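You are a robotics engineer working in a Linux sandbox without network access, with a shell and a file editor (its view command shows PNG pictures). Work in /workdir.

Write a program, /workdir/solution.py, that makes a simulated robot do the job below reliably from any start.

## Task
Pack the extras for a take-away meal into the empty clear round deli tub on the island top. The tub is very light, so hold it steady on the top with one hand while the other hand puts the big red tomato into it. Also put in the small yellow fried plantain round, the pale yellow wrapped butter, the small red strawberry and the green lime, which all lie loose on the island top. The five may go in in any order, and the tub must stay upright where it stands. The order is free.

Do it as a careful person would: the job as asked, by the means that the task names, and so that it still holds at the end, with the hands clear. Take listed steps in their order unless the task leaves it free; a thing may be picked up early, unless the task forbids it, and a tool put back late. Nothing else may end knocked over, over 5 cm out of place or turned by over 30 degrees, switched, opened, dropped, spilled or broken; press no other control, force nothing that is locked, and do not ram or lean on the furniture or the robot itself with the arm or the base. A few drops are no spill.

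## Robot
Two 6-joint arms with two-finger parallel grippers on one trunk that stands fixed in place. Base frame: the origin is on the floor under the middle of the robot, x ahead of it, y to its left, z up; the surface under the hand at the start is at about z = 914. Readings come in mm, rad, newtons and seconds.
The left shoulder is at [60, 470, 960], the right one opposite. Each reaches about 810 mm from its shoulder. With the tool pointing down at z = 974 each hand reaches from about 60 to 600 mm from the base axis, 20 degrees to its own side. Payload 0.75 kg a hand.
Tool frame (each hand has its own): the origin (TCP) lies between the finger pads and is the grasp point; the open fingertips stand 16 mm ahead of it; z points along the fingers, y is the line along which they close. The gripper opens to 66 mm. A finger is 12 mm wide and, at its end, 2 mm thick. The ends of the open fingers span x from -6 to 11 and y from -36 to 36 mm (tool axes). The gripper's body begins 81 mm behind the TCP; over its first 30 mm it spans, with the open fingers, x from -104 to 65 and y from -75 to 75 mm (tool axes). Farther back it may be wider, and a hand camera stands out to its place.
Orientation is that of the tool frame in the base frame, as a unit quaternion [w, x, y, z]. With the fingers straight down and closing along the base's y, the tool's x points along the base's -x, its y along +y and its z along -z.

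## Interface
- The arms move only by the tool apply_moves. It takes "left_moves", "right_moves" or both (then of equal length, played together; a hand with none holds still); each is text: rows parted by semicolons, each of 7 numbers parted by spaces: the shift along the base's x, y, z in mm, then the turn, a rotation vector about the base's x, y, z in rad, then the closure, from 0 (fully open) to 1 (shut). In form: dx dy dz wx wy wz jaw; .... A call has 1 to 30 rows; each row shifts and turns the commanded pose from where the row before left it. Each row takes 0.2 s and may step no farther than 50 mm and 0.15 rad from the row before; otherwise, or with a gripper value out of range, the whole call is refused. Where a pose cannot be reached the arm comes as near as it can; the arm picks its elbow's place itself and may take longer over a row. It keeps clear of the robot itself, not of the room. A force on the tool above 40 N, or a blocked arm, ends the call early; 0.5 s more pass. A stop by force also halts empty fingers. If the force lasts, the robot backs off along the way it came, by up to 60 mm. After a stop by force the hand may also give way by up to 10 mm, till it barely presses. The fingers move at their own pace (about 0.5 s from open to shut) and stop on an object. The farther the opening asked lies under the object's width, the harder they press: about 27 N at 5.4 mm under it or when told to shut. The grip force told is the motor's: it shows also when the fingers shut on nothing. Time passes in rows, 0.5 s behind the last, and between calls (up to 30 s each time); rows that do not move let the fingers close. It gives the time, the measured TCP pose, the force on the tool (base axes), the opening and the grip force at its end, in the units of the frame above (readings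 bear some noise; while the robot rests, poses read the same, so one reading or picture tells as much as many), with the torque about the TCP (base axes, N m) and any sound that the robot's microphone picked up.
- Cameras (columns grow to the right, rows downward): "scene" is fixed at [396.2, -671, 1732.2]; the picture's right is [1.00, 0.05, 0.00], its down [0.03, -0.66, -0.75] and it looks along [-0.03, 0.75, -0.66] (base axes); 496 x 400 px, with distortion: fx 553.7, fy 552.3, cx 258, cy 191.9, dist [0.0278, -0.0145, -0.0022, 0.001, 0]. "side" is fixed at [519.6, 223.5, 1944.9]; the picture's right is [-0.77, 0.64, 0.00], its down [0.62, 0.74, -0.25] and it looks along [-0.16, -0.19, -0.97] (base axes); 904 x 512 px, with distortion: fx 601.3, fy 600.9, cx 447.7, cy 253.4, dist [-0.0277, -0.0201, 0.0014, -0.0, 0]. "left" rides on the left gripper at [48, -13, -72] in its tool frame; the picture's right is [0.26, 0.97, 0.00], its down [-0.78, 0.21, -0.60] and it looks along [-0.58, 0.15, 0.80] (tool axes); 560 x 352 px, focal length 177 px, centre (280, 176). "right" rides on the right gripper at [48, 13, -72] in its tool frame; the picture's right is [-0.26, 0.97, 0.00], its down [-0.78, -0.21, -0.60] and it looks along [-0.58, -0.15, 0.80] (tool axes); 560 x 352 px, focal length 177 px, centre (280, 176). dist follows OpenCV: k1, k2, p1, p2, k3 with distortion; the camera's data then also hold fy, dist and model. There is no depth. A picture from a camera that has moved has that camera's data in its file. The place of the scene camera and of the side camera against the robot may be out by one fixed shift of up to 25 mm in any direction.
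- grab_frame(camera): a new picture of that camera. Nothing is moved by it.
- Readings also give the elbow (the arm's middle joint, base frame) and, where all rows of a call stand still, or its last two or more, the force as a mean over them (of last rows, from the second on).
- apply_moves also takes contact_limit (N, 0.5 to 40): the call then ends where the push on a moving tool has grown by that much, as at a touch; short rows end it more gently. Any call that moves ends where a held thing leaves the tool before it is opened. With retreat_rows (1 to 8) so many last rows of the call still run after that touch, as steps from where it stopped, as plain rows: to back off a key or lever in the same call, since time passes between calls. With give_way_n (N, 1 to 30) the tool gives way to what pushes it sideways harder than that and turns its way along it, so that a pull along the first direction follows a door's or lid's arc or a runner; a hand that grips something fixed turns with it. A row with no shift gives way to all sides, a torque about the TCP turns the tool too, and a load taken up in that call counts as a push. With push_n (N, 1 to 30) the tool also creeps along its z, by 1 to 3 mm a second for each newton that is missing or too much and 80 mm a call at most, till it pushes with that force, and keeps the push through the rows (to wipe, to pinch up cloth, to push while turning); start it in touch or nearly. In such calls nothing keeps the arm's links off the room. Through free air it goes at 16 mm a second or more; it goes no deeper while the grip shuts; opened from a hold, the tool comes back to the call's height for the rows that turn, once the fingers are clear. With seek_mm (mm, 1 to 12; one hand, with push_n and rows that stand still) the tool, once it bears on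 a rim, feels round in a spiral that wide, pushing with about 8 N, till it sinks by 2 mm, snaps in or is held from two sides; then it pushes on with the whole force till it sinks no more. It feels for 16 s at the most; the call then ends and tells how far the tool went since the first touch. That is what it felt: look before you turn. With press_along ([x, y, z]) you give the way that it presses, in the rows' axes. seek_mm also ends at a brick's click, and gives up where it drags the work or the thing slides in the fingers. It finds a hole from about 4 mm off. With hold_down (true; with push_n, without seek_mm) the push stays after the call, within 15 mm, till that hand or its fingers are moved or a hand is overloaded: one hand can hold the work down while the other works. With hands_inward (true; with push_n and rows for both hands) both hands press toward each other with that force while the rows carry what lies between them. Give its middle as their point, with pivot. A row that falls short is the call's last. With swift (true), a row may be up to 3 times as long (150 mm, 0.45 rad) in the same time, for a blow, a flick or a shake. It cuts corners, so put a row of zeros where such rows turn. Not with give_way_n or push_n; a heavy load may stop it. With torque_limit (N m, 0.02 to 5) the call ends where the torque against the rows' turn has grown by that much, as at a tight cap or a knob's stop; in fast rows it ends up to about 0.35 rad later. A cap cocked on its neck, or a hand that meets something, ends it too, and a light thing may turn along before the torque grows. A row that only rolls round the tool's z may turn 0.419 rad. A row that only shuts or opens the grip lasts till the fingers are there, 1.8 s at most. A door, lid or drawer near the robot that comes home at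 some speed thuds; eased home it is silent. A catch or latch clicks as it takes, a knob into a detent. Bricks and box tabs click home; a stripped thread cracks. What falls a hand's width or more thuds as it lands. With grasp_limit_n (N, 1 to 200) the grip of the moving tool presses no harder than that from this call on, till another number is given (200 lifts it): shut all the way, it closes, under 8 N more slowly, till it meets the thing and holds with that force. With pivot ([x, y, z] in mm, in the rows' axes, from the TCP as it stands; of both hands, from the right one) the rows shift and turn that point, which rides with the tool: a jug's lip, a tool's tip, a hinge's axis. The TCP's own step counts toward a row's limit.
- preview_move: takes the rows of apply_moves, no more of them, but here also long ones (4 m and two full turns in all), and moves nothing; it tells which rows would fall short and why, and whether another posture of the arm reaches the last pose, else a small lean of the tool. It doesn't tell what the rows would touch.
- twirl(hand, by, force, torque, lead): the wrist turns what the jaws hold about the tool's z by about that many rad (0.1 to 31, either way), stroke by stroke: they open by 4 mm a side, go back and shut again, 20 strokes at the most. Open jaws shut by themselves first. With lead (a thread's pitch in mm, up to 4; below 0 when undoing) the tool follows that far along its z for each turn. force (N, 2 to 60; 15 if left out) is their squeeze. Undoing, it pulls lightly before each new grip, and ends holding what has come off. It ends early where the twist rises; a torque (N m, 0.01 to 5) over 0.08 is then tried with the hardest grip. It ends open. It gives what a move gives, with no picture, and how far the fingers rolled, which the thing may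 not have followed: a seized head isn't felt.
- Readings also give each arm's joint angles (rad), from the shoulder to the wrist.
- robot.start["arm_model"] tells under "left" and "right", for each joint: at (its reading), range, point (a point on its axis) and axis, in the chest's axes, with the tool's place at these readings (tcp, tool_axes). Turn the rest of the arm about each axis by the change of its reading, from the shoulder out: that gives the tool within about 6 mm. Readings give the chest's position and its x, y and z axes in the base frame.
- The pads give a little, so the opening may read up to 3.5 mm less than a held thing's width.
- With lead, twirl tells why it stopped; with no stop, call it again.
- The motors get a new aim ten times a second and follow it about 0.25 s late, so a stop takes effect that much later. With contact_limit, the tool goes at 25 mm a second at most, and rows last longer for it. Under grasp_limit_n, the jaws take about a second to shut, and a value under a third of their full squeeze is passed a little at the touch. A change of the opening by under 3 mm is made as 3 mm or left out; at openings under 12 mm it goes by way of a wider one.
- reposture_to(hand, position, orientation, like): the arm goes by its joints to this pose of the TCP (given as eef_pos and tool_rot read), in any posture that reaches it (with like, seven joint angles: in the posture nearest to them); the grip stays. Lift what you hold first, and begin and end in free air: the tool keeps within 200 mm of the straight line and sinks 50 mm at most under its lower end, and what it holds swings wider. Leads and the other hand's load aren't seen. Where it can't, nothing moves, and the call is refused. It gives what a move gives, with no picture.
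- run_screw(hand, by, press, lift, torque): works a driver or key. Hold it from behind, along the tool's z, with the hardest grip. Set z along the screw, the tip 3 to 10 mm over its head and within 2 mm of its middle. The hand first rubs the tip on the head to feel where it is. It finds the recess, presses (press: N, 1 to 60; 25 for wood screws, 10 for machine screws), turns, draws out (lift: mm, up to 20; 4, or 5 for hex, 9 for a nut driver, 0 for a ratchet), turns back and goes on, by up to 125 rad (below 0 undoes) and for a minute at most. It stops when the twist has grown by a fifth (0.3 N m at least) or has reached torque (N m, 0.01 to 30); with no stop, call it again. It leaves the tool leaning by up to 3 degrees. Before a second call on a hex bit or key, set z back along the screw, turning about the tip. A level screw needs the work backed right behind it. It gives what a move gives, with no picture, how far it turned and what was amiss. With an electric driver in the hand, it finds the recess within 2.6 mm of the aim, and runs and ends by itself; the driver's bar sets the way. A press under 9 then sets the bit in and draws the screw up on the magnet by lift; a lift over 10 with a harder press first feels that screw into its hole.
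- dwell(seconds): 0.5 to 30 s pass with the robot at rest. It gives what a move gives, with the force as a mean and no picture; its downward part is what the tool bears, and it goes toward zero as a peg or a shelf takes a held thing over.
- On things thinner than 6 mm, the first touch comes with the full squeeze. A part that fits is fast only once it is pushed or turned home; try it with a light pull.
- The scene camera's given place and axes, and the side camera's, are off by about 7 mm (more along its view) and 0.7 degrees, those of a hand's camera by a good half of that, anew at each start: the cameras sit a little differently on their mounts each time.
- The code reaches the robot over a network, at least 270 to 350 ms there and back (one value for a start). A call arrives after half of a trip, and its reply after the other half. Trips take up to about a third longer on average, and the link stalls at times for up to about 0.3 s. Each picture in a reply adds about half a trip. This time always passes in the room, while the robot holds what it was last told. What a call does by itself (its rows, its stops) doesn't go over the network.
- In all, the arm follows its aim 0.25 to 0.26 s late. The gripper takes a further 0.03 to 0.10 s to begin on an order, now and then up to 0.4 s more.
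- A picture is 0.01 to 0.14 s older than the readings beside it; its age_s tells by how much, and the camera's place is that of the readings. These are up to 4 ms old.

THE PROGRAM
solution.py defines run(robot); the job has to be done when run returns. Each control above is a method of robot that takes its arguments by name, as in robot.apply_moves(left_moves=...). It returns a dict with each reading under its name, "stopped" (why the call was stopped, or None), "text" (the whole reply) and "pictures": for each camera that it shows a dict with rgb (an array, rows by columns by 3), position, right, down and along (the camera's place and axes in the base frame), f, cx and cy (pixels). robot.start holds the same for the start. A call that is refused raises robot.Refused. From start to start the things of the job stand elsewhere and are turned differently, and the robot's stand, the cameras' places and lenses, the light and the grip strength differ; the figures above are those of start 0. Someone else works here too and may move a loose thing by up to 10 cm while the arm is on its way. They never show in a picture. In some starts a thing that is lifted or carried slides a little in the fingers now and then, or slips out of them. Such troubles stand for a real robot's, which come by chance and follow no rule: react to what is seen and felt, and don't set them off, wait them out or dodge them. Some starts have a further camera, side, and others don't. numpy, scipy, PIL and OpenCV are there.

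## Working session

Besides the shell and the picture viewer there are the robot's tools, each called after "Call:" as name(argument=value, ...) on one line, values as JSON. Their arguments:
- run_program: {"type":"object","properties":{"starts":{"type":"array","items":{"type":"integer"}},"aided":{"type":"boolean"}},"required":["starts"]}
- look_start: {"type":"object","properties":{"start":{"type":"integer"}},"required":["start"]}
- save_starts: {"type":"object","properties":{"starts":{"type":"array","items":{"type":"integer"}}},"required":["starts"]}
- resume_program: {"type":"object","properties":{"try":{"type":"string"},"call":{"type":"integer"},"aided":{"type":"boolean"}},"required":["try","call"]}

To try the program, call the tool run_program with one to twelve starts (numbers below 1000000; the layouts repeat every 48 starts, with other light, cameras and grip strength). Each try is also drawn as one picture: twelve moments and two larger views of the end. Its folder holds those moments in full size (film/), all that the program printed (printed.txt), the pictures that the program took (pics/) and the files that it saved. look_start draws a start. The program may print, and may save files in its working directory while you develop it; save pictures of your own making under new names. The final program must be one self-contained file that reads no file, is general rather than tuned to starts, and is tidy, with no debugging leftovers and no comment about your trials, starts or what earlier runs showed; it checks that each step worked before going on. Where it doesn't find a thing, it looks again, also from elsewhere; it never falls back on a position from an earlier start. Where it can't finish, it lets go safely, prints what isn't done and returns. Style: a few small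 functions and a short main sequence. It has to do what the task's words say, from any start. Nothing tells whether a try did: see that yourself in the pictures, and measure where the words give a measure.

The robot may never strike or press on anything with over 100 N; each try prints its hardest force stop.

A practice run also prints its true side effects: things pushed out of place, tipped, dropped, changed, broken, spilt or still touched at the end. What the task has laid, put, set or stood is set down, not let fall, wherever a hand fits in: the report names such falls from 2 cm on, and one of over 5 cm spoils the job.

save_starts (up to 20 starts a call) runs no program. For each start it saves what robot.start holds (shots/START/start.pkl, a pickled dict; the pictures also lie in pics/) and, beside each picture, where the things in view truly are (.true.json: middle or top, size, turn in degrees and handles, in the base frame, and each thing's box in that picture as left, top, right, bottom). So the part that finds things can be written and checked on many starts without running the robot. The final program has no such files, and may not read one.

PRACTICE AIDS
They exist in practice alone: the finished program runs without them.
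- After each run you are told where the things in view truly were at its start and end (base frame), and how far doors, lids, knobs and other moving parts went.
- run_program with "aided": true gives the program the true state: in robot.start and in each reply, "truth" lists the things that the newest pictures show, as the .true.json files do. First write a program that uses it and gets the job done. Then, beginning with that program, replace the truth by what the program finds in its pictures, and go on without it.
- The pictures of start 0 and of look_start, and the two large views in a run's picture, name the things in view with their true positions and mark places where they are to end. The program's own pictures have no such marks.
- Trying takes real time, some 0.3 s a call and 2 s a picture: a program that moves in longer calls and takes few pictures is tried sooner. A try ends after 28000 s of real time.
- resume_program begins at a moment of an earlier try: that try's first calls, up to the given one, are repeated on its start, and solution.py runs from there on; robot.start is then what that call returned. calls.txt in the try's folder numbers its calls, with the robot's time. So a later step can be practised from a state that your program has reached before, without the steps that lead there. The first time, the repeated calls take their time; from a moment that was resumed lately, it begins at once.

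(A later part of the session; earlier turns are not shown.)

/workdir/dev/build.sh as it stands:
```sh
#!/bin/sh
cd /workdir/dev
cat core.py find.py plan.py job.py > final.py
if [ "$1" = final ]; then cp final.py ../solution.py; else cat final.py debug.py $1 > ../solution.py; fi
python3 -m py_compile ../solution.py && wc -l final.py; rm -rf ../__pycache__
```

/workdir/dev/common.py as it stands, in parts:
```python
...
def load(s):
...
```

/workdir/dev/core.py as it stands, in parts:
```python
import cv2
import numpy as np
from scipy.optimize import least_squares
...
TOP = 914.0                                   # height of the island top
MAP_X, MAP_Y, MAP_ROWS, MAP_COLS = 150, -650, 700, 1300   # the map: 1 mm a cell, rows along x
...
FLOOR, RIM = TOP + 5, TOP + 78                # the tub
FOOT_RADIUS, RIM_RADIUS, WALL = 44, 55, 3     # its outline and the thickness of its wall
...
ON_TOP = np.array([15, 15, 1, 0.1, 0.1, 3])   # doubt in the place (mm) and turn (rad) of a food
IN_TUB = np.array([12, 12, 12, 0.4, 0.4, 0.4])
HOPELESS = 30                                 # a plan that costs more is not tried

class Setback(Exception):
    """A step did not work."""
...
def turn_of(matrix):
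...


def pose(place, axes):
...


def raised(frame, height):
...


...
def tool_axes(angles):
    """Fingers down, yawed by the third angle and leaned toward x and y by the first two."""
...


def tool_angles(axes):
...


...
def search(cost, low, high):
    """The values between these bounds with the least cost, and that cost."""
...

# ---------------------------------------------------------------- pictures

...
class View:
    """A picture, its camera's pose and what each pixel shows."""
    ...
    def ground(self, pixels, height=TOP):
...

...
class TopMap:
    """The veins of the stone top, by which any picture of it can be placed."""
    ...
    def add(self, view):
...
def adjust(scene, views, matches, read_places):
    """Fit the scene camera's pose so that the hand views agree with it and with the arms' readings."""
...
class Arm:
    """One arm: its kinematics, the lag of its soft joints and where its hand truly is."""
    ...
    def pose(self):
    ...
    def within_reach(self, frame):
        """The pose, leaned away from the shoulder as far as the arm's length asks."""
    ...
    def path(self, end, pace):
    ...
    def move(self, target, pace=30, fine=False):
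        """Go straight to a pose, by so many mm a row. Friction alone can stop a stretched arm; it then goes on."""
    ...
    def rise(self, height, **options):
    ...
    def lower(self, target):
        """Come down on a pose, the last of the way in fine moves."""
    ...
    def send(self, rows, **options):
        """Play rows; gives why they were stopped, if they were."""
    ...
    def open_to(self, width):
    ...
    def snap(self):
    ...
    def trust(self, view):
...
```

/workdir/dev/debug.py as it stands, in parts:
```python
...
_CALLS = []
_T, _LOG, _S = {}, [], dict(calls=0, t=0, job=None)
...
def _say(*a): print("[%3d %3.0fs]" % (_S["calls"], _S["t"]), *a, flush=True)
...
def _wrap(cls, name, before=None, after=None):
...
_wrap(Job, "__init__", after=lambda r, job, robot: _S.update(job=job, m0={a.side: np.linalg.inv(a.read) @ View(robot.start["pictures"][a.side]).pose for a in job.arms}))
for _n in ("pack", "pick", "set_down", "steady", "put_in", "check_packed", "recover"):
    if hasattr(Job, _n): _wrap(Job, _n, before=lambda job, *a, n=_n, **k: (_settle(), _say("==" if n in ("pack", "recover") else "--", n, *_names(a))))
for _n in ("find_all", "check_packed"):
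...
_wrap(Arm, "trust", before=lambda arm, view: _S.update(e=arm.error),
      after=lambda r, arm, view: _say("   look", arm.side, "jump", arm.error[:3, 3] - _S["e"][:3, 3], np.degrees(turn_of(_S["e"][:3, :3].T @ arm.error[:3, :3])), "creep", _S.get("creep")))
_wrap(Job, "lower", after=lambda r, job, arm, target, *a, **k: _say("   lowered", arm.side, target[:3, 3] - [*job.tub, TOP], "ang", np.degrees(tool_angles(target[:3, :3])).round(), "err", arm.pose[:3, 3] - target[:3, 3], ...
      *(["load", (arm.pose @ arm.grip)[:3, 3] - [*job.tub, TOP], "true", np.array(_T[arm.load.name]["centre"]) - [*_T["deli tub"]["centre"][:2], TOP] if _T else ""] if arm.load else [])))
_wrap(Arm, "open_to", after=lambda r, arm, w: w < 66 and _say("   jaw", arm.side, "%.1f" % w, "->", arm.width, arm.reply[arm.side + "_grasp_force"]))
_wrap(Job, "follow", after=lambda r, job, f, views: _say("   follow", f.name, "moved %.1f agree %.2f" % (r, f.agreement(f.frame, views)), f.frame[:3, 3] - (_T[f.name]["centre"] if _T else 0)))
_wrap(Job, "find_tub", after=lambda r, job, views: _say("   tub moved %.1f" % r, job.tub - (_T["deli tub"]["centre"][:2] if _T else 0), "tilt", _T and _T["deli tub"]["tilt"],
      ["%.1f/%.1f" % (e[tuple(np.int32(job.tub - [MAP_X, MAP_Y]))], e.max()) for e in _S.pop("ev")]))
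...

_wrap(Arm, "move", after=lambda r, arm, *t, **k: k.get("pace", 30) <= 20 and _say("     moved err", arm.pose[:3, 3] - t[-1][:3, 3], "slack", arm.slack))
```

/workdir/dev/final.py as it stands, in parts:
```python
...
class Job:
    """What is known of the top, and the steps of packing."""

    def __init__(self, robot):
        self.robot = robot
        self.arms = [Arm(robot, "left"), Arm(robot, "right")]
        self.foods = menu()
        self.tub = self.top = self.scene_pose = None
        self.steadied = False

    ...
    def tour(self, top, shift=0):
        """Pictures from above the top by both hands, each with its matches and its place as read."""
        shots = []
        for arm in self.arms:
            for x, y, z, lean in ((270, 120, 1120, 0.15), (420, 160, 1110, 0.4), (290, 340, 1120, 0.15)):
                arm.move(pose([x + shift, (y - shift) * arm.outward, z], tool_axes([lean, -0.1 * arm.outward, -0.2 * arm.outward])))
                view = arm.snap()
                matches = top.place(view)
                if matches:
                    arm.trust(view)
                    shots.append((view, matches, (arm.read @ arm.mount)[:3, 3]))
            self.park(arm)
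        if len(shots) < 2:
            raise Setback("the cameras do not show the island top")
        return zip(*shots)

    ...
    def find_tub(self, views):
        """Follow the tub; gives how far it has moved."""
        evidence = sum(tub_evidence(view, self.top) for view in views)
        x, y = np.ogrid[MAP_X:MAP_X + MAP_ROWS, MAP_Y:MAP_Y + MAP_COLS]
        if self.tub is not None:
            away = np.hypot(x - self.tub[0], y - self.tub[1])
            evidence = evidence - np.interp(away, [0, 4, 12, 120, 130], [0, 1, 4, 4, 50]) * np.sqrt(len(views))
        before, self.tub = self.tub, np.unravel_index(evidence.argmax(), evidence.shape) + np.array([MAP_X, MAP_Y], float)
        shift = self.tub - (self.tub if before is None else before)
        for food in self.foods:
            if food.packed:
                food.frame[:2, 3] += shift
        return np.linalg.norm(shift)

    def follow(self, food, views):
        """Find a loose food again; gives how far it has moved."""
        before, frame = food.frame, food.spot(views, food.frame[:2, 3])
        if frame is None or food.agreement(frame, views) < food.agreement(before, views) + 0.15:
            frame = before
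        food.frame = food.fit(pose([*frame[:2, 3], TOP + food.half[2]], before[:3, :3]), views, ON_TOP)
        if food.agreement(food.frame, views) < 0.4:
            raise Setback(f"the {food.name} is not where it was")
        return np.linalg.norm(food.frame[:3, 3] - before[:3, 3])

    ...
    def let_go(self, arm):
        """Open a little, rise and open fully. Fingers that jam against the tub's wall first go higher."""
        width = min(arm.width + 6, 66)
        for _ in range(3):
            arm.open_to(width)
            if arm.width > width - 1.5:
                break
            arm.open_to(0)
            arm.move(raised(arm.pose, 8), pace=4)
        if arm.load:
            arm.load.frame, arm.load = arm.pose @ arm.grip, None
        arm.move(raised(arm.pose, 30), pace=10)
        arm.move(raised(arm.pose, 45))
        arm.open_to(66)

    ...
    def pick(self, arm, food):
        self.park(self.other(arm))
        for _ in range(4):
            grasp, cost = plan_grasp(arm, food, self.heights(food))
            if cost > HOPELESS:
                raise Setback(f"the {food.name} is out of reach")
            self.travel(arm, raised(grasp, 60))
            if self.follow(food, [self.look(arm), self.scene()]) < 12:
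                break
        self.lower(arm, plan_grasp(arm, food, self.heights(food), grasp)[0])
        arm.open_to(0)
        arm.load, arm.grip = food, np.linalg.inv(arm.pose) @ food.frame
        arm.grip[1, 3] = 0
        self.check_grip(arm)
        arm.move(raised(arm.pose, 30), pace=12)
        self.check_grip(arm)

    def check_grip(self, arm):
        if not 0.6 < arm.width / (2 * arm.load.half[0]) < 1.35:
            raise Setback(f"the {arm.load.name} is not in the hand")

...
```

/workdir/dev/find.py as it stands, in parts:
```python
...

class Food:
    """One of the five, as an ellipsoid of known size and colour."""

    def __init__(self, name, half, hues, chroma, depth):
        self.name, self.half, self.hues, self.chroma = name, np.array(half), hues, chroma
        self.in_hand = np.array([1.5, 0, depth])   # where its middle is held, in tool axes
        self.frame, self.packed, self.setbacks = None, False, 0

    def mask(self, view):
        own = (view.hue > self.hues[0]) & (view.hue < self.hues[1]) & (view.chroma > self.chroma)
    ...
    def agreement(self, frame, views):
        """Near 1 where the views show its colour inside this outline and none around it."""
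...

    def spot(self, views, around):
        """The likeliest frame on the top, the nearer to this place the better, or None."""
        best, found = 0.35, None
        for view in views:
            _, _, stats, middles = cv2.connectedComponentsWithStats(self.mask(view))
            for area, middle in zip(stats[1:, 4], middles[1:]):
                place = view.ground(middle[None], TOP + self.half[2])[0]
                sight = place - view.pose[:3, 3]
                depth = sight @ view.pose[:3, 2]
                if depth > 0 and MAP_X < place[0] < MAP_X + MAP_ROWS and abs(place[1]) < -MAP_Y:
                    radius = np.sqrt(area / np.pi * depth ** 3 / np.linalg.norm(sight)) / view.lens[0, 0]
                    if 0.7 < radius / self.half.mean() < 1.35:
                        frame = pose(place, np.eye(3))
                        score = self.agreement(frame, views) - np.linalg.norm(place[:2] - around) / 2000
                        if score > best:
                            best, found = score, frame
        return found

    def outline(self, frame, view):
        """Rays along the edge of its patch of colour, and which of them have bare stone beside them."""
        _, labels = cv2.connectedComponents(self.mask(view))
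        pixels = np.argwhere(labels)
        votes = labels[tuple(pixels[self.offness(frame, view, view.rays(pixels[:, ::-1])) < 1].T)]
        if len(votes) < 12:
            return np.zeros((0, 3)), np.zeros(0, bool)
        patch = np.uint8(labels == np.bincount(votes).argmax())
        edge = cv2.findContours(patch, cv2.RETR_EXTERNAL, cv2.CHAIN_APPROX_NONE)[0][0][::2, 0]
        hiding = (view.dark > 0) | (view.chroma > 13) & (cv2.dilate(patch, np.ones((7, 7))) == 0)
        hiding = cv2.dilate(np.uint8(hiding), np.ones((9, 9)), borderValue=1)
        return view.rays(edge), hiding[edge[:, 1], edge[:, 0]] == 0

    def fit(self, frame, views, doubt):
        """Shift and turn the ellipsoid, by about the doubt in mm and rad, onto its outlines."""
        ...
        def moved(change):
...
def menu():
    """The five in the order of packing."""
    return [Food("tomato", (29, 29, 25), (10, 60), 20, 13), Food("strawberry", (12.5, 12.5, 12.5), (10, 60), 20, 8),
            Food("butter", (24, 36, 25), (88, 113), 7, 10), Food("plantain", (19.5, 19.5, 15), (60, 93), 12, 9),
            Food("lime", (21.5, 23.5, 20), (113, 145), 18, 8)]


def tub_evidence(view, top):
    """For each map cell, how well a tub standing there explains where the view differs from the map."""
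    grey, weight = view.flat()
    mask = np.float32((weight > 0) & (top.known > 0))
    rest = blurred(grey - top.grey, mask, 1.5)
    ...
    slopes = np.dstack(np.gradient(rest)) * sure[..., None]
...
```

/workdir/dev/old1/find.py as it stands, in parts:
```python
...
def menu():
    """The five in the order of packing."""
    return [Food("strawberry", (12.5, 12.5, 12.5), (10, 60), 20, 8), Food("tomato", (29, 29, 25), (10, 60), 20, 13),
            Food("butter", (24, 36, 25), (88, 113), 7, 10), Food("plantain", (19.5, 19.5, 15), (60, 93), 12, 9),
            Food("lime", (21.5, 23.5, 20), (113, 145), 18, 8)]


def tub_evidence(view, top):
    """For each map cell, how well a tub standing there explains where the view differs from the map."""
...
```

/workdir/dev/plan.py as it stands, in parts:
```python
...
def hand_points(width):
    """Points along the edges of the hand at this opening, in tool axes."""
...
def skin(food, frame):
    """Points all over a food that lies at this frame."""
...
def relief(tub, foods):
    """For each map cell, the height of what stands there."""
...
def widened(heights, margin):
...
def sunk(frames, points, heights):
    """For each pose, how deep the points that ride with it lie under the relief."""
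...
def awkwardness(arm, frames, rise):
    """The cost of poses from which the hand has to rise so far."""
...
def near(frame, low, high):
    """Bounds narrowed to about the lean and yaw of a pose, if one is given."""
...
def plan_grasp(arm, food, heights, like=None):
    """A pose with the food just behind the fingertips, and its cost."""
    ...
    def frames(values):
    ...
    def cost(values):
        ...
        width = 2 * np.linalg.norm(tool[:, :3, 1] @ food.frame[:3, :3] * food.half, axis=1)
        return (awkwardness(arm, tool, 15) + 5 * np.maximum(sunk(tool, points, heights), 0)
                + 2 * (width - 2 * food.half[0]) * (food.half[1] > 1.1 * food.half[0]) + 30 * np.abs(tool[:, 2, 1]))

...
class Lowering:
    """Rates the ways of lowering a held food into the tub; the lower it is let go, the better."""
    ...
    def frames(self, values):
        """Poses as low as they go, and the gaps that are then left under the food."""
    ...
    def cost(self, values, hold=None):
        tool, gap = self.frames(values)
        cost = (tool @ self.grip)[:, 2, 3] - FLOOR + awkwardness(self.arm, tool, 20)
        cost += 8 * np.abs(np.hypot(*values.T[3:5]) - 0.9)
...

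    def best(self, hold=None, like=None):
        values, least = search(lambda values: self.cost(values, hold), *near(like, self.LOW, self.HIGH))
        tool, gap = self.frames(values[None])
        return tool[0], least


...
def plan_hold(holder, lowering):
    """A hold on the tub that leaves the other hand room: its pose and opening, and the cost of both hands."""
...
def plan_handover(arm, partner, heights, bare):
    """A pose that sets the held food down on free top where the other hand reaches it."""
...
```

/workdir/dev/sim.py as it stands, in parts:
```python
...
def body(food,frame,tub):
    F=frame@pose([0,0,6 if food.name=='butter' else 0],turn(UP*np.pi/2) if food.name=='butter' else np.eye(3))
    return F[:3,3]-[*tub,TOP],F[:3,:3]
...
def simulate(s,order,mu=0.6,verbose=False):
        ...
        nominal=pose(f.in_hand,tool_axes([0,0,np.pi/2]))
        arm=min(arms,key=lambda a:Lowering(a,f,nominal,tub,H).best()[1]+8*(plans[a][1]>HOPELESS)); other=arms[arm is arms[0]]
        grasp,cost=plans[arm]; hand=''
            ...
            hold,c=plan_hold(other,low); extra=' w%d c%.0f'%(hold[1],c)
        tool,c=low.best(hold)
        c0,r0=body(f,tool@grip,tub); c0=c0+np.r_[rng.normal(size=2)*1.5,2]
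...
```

View /tmp/m.png

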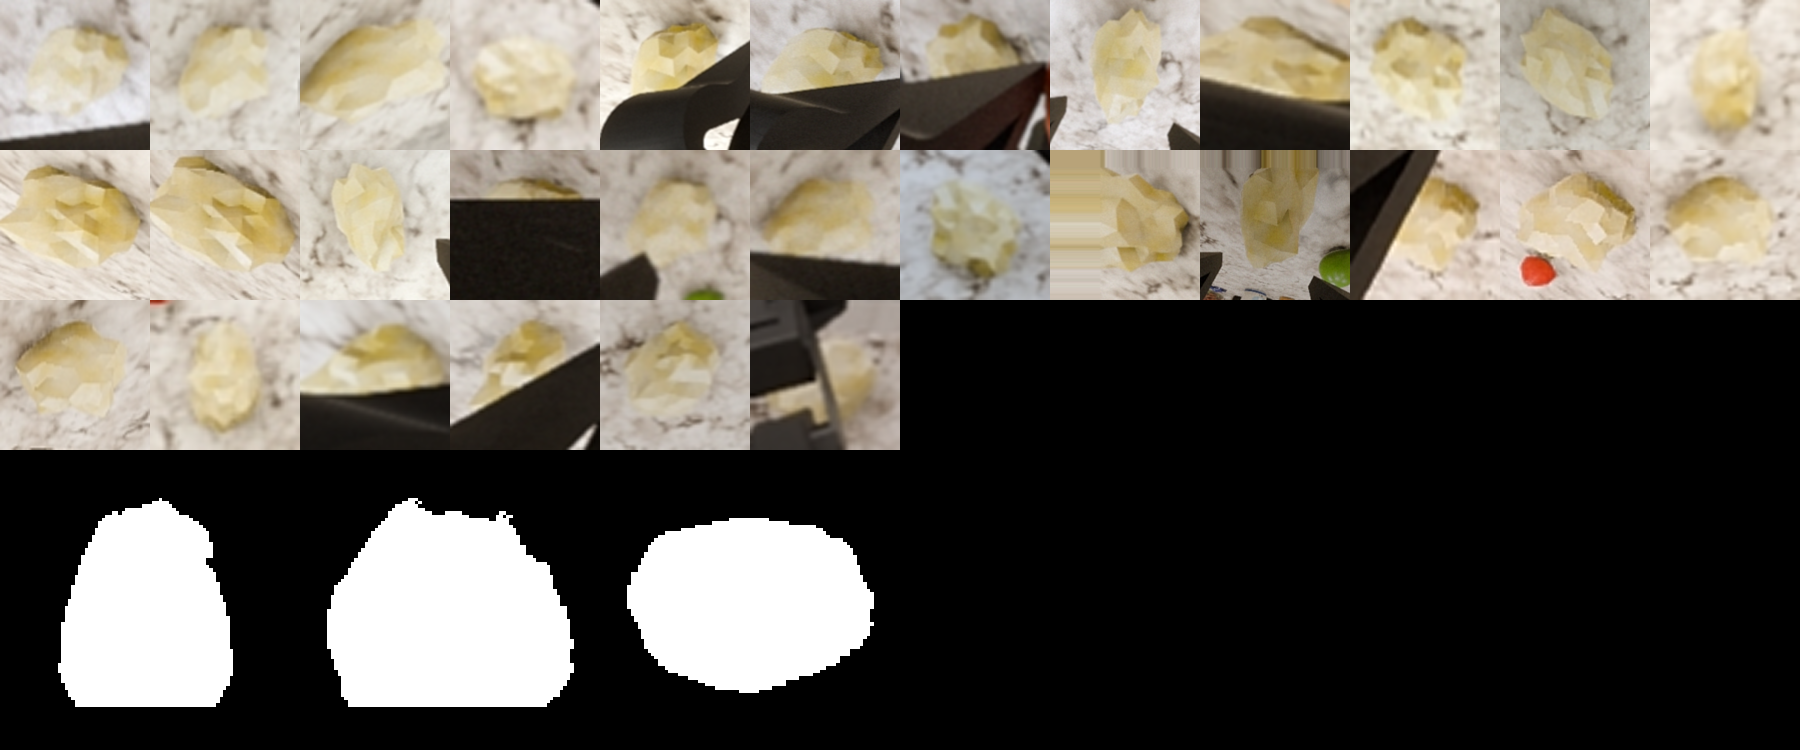

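```bash
cd /workdir/dev; python3 - <<'EOF'
s=open('find.py').read()
a=s.index("    def spot("); b=s.index("    def outline(")
s=s[:a]+'''    def spot(self, views, tub, around):
        """The likeliest frame on the top or in the tub, the nearer to a place the better, or None."""
        best, found = 0.35, None
        for view in views:
            _, _, stats, middles = cv2.connectedComponentsWithStats(self.mask(view))
            for (area, middle), height in itertools.product(zip(stats[1:, 4], middles[1:]), (0, 20, 40, 60)):
                frame = pose(view.ground(middle[None], TOP + self.half[2] + height)[0], np.eye(3))
                x, y, z = sight = frame[:3, 3] - view.pose[:3, 3]
                depth = max(sight @ view.pose[:3, 2], 0)
                radius = np.sqrt(area / np.pi * depth ** 3 / np.linalg.norm(sight)) / view.lens[0, 0]
                if 0.7 < radius / self.half.mean() < 1.35 and (over_tub(frame, tub) if height else on_map(frame)):
                    score = self.agreement(frame, views) - np.linalg.norm(frame[:2, 3] - around) / 2000
                    if score > best:
                        best, found = score, frame
        return found

    def find(self, views, tub):
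        """Find it anew, or where it was last. Its frame is None if the views don't show it."""
        frame, found = self.frame, self.spot(views, tub, tub if self.frame is None else self.frame[:2, 3])
        if frame is None:
            frame = found
        elif found is not None and self.agreement(found, views) > self.agreement(frame, views) + 0.15:
            frame = pose(found[:3, 3], frame[:3, :3])
        if frame is not None and over_tub(frame, tub):
            frame = self.fit(frame, views, IN_TUB)
        elif frame is not None:
            frame = self.fit(raised(frame, TOP + self.half[2] - frame[2, 3]), views, ON_TOP)
        self.frame = frame if frame is not None and self.agreement(frame, views) > 0.33 else None
        self.packed = self.frame is not None and over_tub(frame, tub)

'''+s[b:]
s=s.replace("x, y, z = sight = ","sight = ")
s=s.replace('''class Food:
    """One''','''def on_map(frame):
    return 0 < frame[0, 3] - MAP_X < MAP_ROWS and 0 < frame[1, 3] - MAP_Y < MAP_COLS


def over_tub(frame, tub):
    return np.linalg.norm(frame[:2, 3] - tub) < RIM_RADIUS - 8


class Food:
    """One''')
a=s.index("    return [Food("); b=s.index("def tub_evidence")
s=s[:a]+'''    return [Food("strawberry", (12.5, 12.5, 12.5), (10, 60), 20, 8), Food("tomato", (29, 29, 25), (10, 60), 20, 13),
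            Food("butter", (24, 36, 28), (88, 113), 7, 8), Food("lime", (21.5, 23.5, 20), (113, 145), 18, 8),
            Food("plantain", (19.5, 19.5, 15), (60, 93), 12, 9)]


'''+s[b:]
open('find.py','w').write(s)
s=open('core.py').read()
s=s.replace("import cv2\n","import itertools\n\nimport cv2\n",1)
s=s.replace("HOPELESS = 30 ","TALLEST = TOP + 62                            # no loose food stands higher\nHOPELESS = 30 ")
open('core.py','w').write(s)
s=open('plan.py').read()
s=s.replace('''        cost = (tool @ self.grip)[:, 2, 3] - FLOOR + awkwardness(self.arm, tool, 20)''','''        cost = (tool @ self.grip)[:, 2, 3] - FLOOR - 0.25 * gap + awkwardness(self.arm, tool, 25)''')
s=s.replace('''        values, least = search(lambda values: self.cost(values, hold), *near(like, self.LOW, self.HIGH))
        tool, gap = self.frames(values[None])
        return tool[0], least''','''        """The pose at which to let go, the gap under the food, and the cost."""
        values, least = search(lambda values: self.cost(values, hold), *near(like, self.LOW, self.HIGH))
        tool, gap = self.frames(values[None])
        return tool[0], gap[0], least''')
s=s.replace("awkwardness(arm, tool, 15)","awkwardness(arm, tool, 25)")
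open('plan.py','w').write(s)
s=open('sim.py').read()
s=s.replace("best()[1]","best()[2]").replace("tool,c=low.best(hold)","tool,gap,c=low.best(hold)").replace("[0,0,6 if","[0,0,3 if")
open('sim.py','w').write(s)
EOF
cat > job.py <<'EOF'


# ---------------------------------------------------------------- the job

class Job:
    """What is known of the top, and the steps of packing."""

    def __init__(self, robot):
        self.robot = robot
        self.arms = [Arm(robot, "left"), Arm(robot, "right")]
        self.foods = menu()
        self.tub = self.top = self.scene_pose = None
        self.holder = None   # the arm that is at the tub to steady it

    def other(self, arm):
        return self.arms[arm is self.arms[0]]

    def heights(self, without=None):
        loads = [without] + [arm.load for arm in self.arms]
        return relief(self.tub, [food for food in self.foods if food.frame is not None and food not in loads])

    # looking

    def scene(self):
        view = View(self.robot.grab_frame(camera="scene")["pictures"]["scene"])
        view.pose = self.scene_pose
        return view

    def look(self, arm):
        view = arm.snap()
        if self.top.place(view, 50):
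            arm.trust(view)
        return view

    def tour(self, top, shift=0):
        """Pictures from above the top by both hands, each with its matches and its place as read."""
        shots = []
        for arm in self.arms:
            for x, y, z, lean in ((270, 120, 1120, 0.15), (420, 160, 1110, 0.4), (290, 340, 1120, 0.15)):
                arm.move(pose([x + shift, (y - shift) * arm.outward, z], tool_axes([lean, -0.1 * arm.outward, -0.2 * arm.outward])))
                view = arm.snap()
                matches = top.place(view)
                if matches:
                    arm.trust(view)
                    shots.append((view, matches, (arm.read @ arm.mount)[:3, 3]))
            self.park(arm)
        if len(shots) < 2:
            raise Setback("the cameras do not show the island top")
        return zip(*shots)

    def survey(self):
        """Map the top, and find the tub and the foods."""
        scene, rough = View(self.robot.start["pictures"]["scene"]), TopMap()
        rough.add(scene)
        views, matches, places = self.tour(rough)
        adjust(scene, views, matches, places)
        self.scene_pose, self.top = scene.pose, TopMap()
        for view in (scene, *views):
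            self.top.add(view)
        self.top.bare = rough.bare
        for arm in self.arms:
            arm.error[:3, 3] = 0
        self.find_all([scene, *views])

    def look_again(self, shift):
        views, _, _ = self.tour(self.top, shift)
        self.find_all([self.scene(), *views])

    def find_all(self, views):
        self.find_tub(views)
        for food in self.foods:
            if not food.packed:
                food.find(views, self.tub)

    def find_tub(self, views):
        """Follow the tub; gives how far it has moved."""
        evidence = sum(tub_evidence(view, self.top) for view in views)
        packed = [food for food in self.foods if food.packed]
        if self.tub is not None:
            x, y = np.ogrid[MAP_X:MAP_X + MAP_ROWS, MAP_Y:MAP_Y + MAP_COLS]
            far = 25 if any(food.agreement(food.frame, views) > 0.4 for food in packed) else 130
            doubt = np.interp(np.hypot(x - self.tub[0], y - self.tub[1]), [0, 4, 12, far, far + 5], [0, 1, 4, 4, 50])
            evidence = evidence - doubt * np.sqrt(len(views))
        before, self.tub = self.tub, np.unravel_index(evidence.argmax(), evidence.shape) + np.array([MAP_X, MAP_Y], float)
        shift = self.tub - (self.tub if before is None else before)
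        for food in packed:
            food.frame[:2, 3] += shift
        return np.linalg.norm(shift)

    def follow(self, food, views):
        """Find a loose food again; gives how far it has moved."""
        before = food.frame
        food.find(views, self.tub)
        if food.frame is None or food.packed:
            raise Setback(f"the {food.name} is not where it was")
        return np.linalg.norm(food.frame[:3, 3] - before[:3, 3])

    # moving

    def clear(self, arm, frames):
        """The height of the TCP from which the open hand and its load clear all things at these poses."""
        points = np.vstack([hand_points(66)] + ([skin(arm.load, arm.grip)] if arm.load else []))
        return (frames[..., 2, 3] + sunk(frames, points, np.maximum(widened(self.heights(), 15), TALLEST))).max() + 12

    def travel(self, arm, target):
        """Go clear of all things to this pose, or to above it."""
        level = self.clear(arm, np.array([arm.pose, *arm.path(target, 15)]))
        arm.rise(level - arm.pose[2, 3])
        arm.move(raised(target, max(level - target[2, 3], 0)))

    def park(self, arm):
        place = pose([290, 420 * arm.outward, 1130], tool_axes([0.3, 0, 0]))
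        if np.linalg.norm(arm.pose[:3, 3] - place[:3, 3]) > 25:
            arm.rise(1080 - arm.pose[2, 3])
            arm.move(place, 45)

    def let_go(self, arm, gap=6):
        """Open a little, rise and open fully. Fingers that jam against the tub's wall first go higher."""
        width = min(arm.width + gap, 66)
        for _ in range(3):
            arm.open_to(width)
            if arm.width > width - 1.5:
                break
            arm.open_to(0)
            arm.rise(8, pace=4, fine=True)
        if arm.load:
            arm.load.frame, arm.load = arm.pose @ arm.grip, None
        arm.rise(25, pace=10, fine=True)
        arm.rise(self.clear(arm, arm.pose) - arm.pose[2, 3])
        arm.open_to(66)

    # steps

    def pick(self, arm, food):
        self.park(self.other(arm))
        for _ in range(4):
            grasp, cost = plan_grasp(arm, food, self.heights(food))
            if cost > HOPELESS:
                raise Setback(f"the {food.name} is out of reach")
            self.travel(arm, raised(grasp, 60))
            if self.follow(food, [self.look(arm), self.scene()]) < 12:
                break
        else:
            raise Setback(f"the {food.name} does not lie still")
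        arm.lower(plan_grasp(arm, food, self.heights(food), grasp)[0])
        arm.open_to(0)
        arm.load, arm.grip = food, np.linalg.inv(arm.pose) @ food.frame
        arm.grip[1, 3] = 0
        self.check_grip(arm)
        arm.rise(25, pace=12, fine=True)
        self.check_grip(arm)

    @staticmethod
    def holds(arm):
        return arm.load is not None and 0.6 < arm.width / (2 * arm.load.half[0]) < 1.35

    def check_grip(self, arm):
        if not self.holds(arm):
            raise Setback(f"the {arm.load.name} is not in the hand")

    def set_down(self, arm):
        place = plan_handover(arm, self.other(arm), self.heights(), self.top.bare)
        self.travel(arm, place)
        self.look(arm)
        self.check_grip(arm)
        arm.lower(place)
        self.let_go(arm)

    def lowering(self, arm, food):
        grip = arm.grip if arm.load else pose(food.in_hand, tool_axes([0, 0, np.pi / 2]))
        return Lowering(arm, food, grip, self.tub, self.heights(food))

    def hold_tub(self, holder, arm):
        """Take hold of the tub, out of the other hand's way; gives the hold, or None if it is out of reach."""
        self.travel(arm, pose([self.tub[0] - 80, self.tub[1] + 230 * arm.outward, 1000], tool_axes([0.15, -0.15 * arm.outward, 0])))
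        self.check_grip(arm)
        for _ in range(3):
            before, (hold, width), cost = self.tub, *plan_hold(holder, self.lowering(arm, arm.load))
            if cost > HOPELESS + 100:
                print("Not done: the other hand does not reach the tub to steady it.")
                return None
            self.holder = holder
            holder.open_to(max(width, 30))
            self.travel(holder, raised(hold, 45))
            if self.find_tub([self.look(holder), self.scene()]) < 10:
                break
        hold[:2, 3] += self.tub - before
        if width < 66:
            holder.lower(hold)
            holder.open_to(0)
            if not 1.5 < holder.width < 12:
                raise Setback("the fingers missed the tub's wall")
        else:
            holder.lower(raised(hold, 3))
            holder.send([np.zeros(6)] * 10, push_n=2, press_along=[0, 0, -1], hold_down=True)
        return holder.pose, width

    def release_tub(self):
        if self.holder:
            self.park(self.other(self.holder))
            self.let_go(self.holder, 18)
            self.holder = None

    def put_in(self, arm, hold=None):
        food = arm.load
        for _ in range(3):
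            release, _, _ = self.lowering(arm, food).best(hold)
            self.travel(arm, release)
            view = self.look(arm)
            if hold or self.find_tub([view, self.scene()]) < 10:
                break
        self.check_grip(arm)
        release, gap, _ = self.lowering(arm, food).best(hold, release)
        arm.lower(release)
        self.check_grip(arm)
        self.let_go(arm)
        food.frame[2, 3] -= gap

    def check_packed(self, arm, food):
        axes = arm.within_reach(pose([*self.tub, 1080], tool_axes([0.2, -0.15 * arm.outward, -0.5 * arm.outward])))[:3, :3]
        self.travel(arm, pose(np.r_[self.tub, RIM] - axes @ (arm.mount[:3, 3] + [-25, 0, 160]), axes))
        views = [self.look(arm), self.scene()]
        self.find_tub(views)
        for upper in self.foods:
            if upper is food or upper.packed and upper.frame[2, 3] > RIM - 22:
                upper.find(views, self.tub)
        if not food.packed:
            raise Setback(f"the {food.name} is not seen in the tub")

    def pack(self, food):
        """Put one food in, with the hand that gets it lowest; the other hand brings it over if need be."""
        if food.frame is None:
            raise Setback(f"the {food.name} is not in sight")
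        reaches = {arm: plan_grasp(arm, food, self.heights(food))[1] < HOPELESS for arm in self.arms}
        arm = min(self.arms, key=lambda arm: self.lowering(arm, food).best()[2] + 8 * (not reaches[arm]))
        partner = self.other(arm)
        if not reaches[arm]:
            self.pick(partner, food)
            self.set_down(partner)
        self.pick(arm, food)
        hold = self.hold_tub(partner, arm) if food.name == "tomato" else None
        self.put_in(arm, hold)
        self.release_tub()
        self.check_packed(partner if hold else arm, food)

    def free_hands(self):
        """Let go of the tub, set down what is held, and bring both hands clear."""
        for arm in self.arms:
            if self.holds(arm):
                arm.rise(self.clear(arm, arm.pose) - arm.pose[2, 3])
            elif arm is not self.holder and (arm.jaw or arm.pose[2, 3] < 1080):
                self.let_go(arm, 6 if arm.width > 12 else 20)
        self.release_tub()
        for arm in sorted(self.arms, key=self.holds):
            if arm.load:
                self.set_down(arm)
            self.park(arm)

    def next_food(self):
        """The first food that is still to be packed; one that gives trouble waits for the others."""
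        waiting = [food for food in self.foods if not food.packed and food.setbacks < 5]
        return min(waiting, key=lambda food: food.setbacks // 3, default=None)


def attempt(step, *arguments):
    """Whether the step worked."""
    try:
        step(*arguments)
        return True
    except Setback as setback:
        print("Setback:", setback)
        return False


def run(robot):
    job = Job(robot)
    if any(attempt(job.survey) for _ in range(2)):
        for food in iter(job.next_food, None):
            if not attempt(job.pack, food):
                food.setbacks += 1
                any(attempt(job.free_hands) for _ in range(3))
                attempt(job.look_again, 15 * food.setbacks)
        attempt(job.free_hands)
    for food in job.foods:
        if not food.packed:
            print(f"Not done: the {food.name} is not in the tub.")
EOF
python3 - <<'EOF'
s=open('/workdir/dev/debug.py').read()
s=s.replace('("pack", "pick", "set_down", "steady", "put_in", "check_packed", "recover")','("pack", "pick", "set_down", "hold_tub", "put_in", "check_packed", "free_hands", "look_again")').replace('("pack", "recover")','("pack", "free_hands")')
a=s.index('_wrap(Job, "lower"'); b=s.index('_wrap(Arm, "open_to"')
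s=s[:a]+'''_wrap(Arm, "lower", after=lambda r, arm, target: _say("   lowered", arm.side, target[:3, 3] - [*_S["job"].tub, TOP], "ang", np.degrees(tool_angles(target[:3, :3])).round(), "err", arm.pose[:3, 3] - target[:3, 3], np.degrees(turn_of(arm.pose[:3, :3] @ target[:3, :3].T)), "F %.0f" % np.linalg.norm(_CALLS[-1][2][arm.side + "_contact_force"]),
      *(["load", (arm.pose @ arm.grip)[:3, 3] - [*_S["job"].tub, TOP], "true", np.array(_T[arm.load.name]["centre"]) - [*_T["deli tub"]["centre"][:2], TOP] if _T else ""] if arm.load else [])))
'''+s[b:]
a=s.index('_wrap(Arm, "move"')
s=s[:a]+'''_wrap(Arm, "move", after=lambda r, arm, t, pace=30, fine=False: pace <= 20 and _S.get("fine") and _say("     moved err", arm.pose[:3, 3] - t[:3, 3], "slack", arm.slack))
_S["fine"] = True
'''
s=s.replace('''"tilt", _T and _T["deli tub"]["tilt"],''','''"tilt", _T and (_T["deli tub"]["tilt"], _T["deli tub"]["yaw"], _T["deli tub"]["centre"]),''')
s=s.replace(''', "creep", _S.get("creep")))''','))')
open('/workdir/dev/debug.py','w').write(s)
EOF
./build.sh; sed -n '/^def run/,$p' debug.py | head -20
```

```text
995 final.py
def run(robot):
    t0 = _time.time()
    try:
        _plain_run(_Robot(robot))
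    except Exception:
        print(_tb.format_exc())
    _settle()
    _say("end; cpu %.0f real %.0f" % (_time.process_time(), _time.time() - t0))
    _pickle.dump((_LOG, _S.get("top")), open("log.pkl", "wb"))
    _pickle.dump((robot.start, _CALLS), open("calls.pkl", "wb"))

_wrap(Arm, "move", after=lambda r, arm, t, pace=30, fine=False: pace <= 20 and _S.get("fine") and _say("     moved err", arm.pose[:3, 3] - t[:3, 3], "slack", arm.slack))
_S["fine"] = True
```

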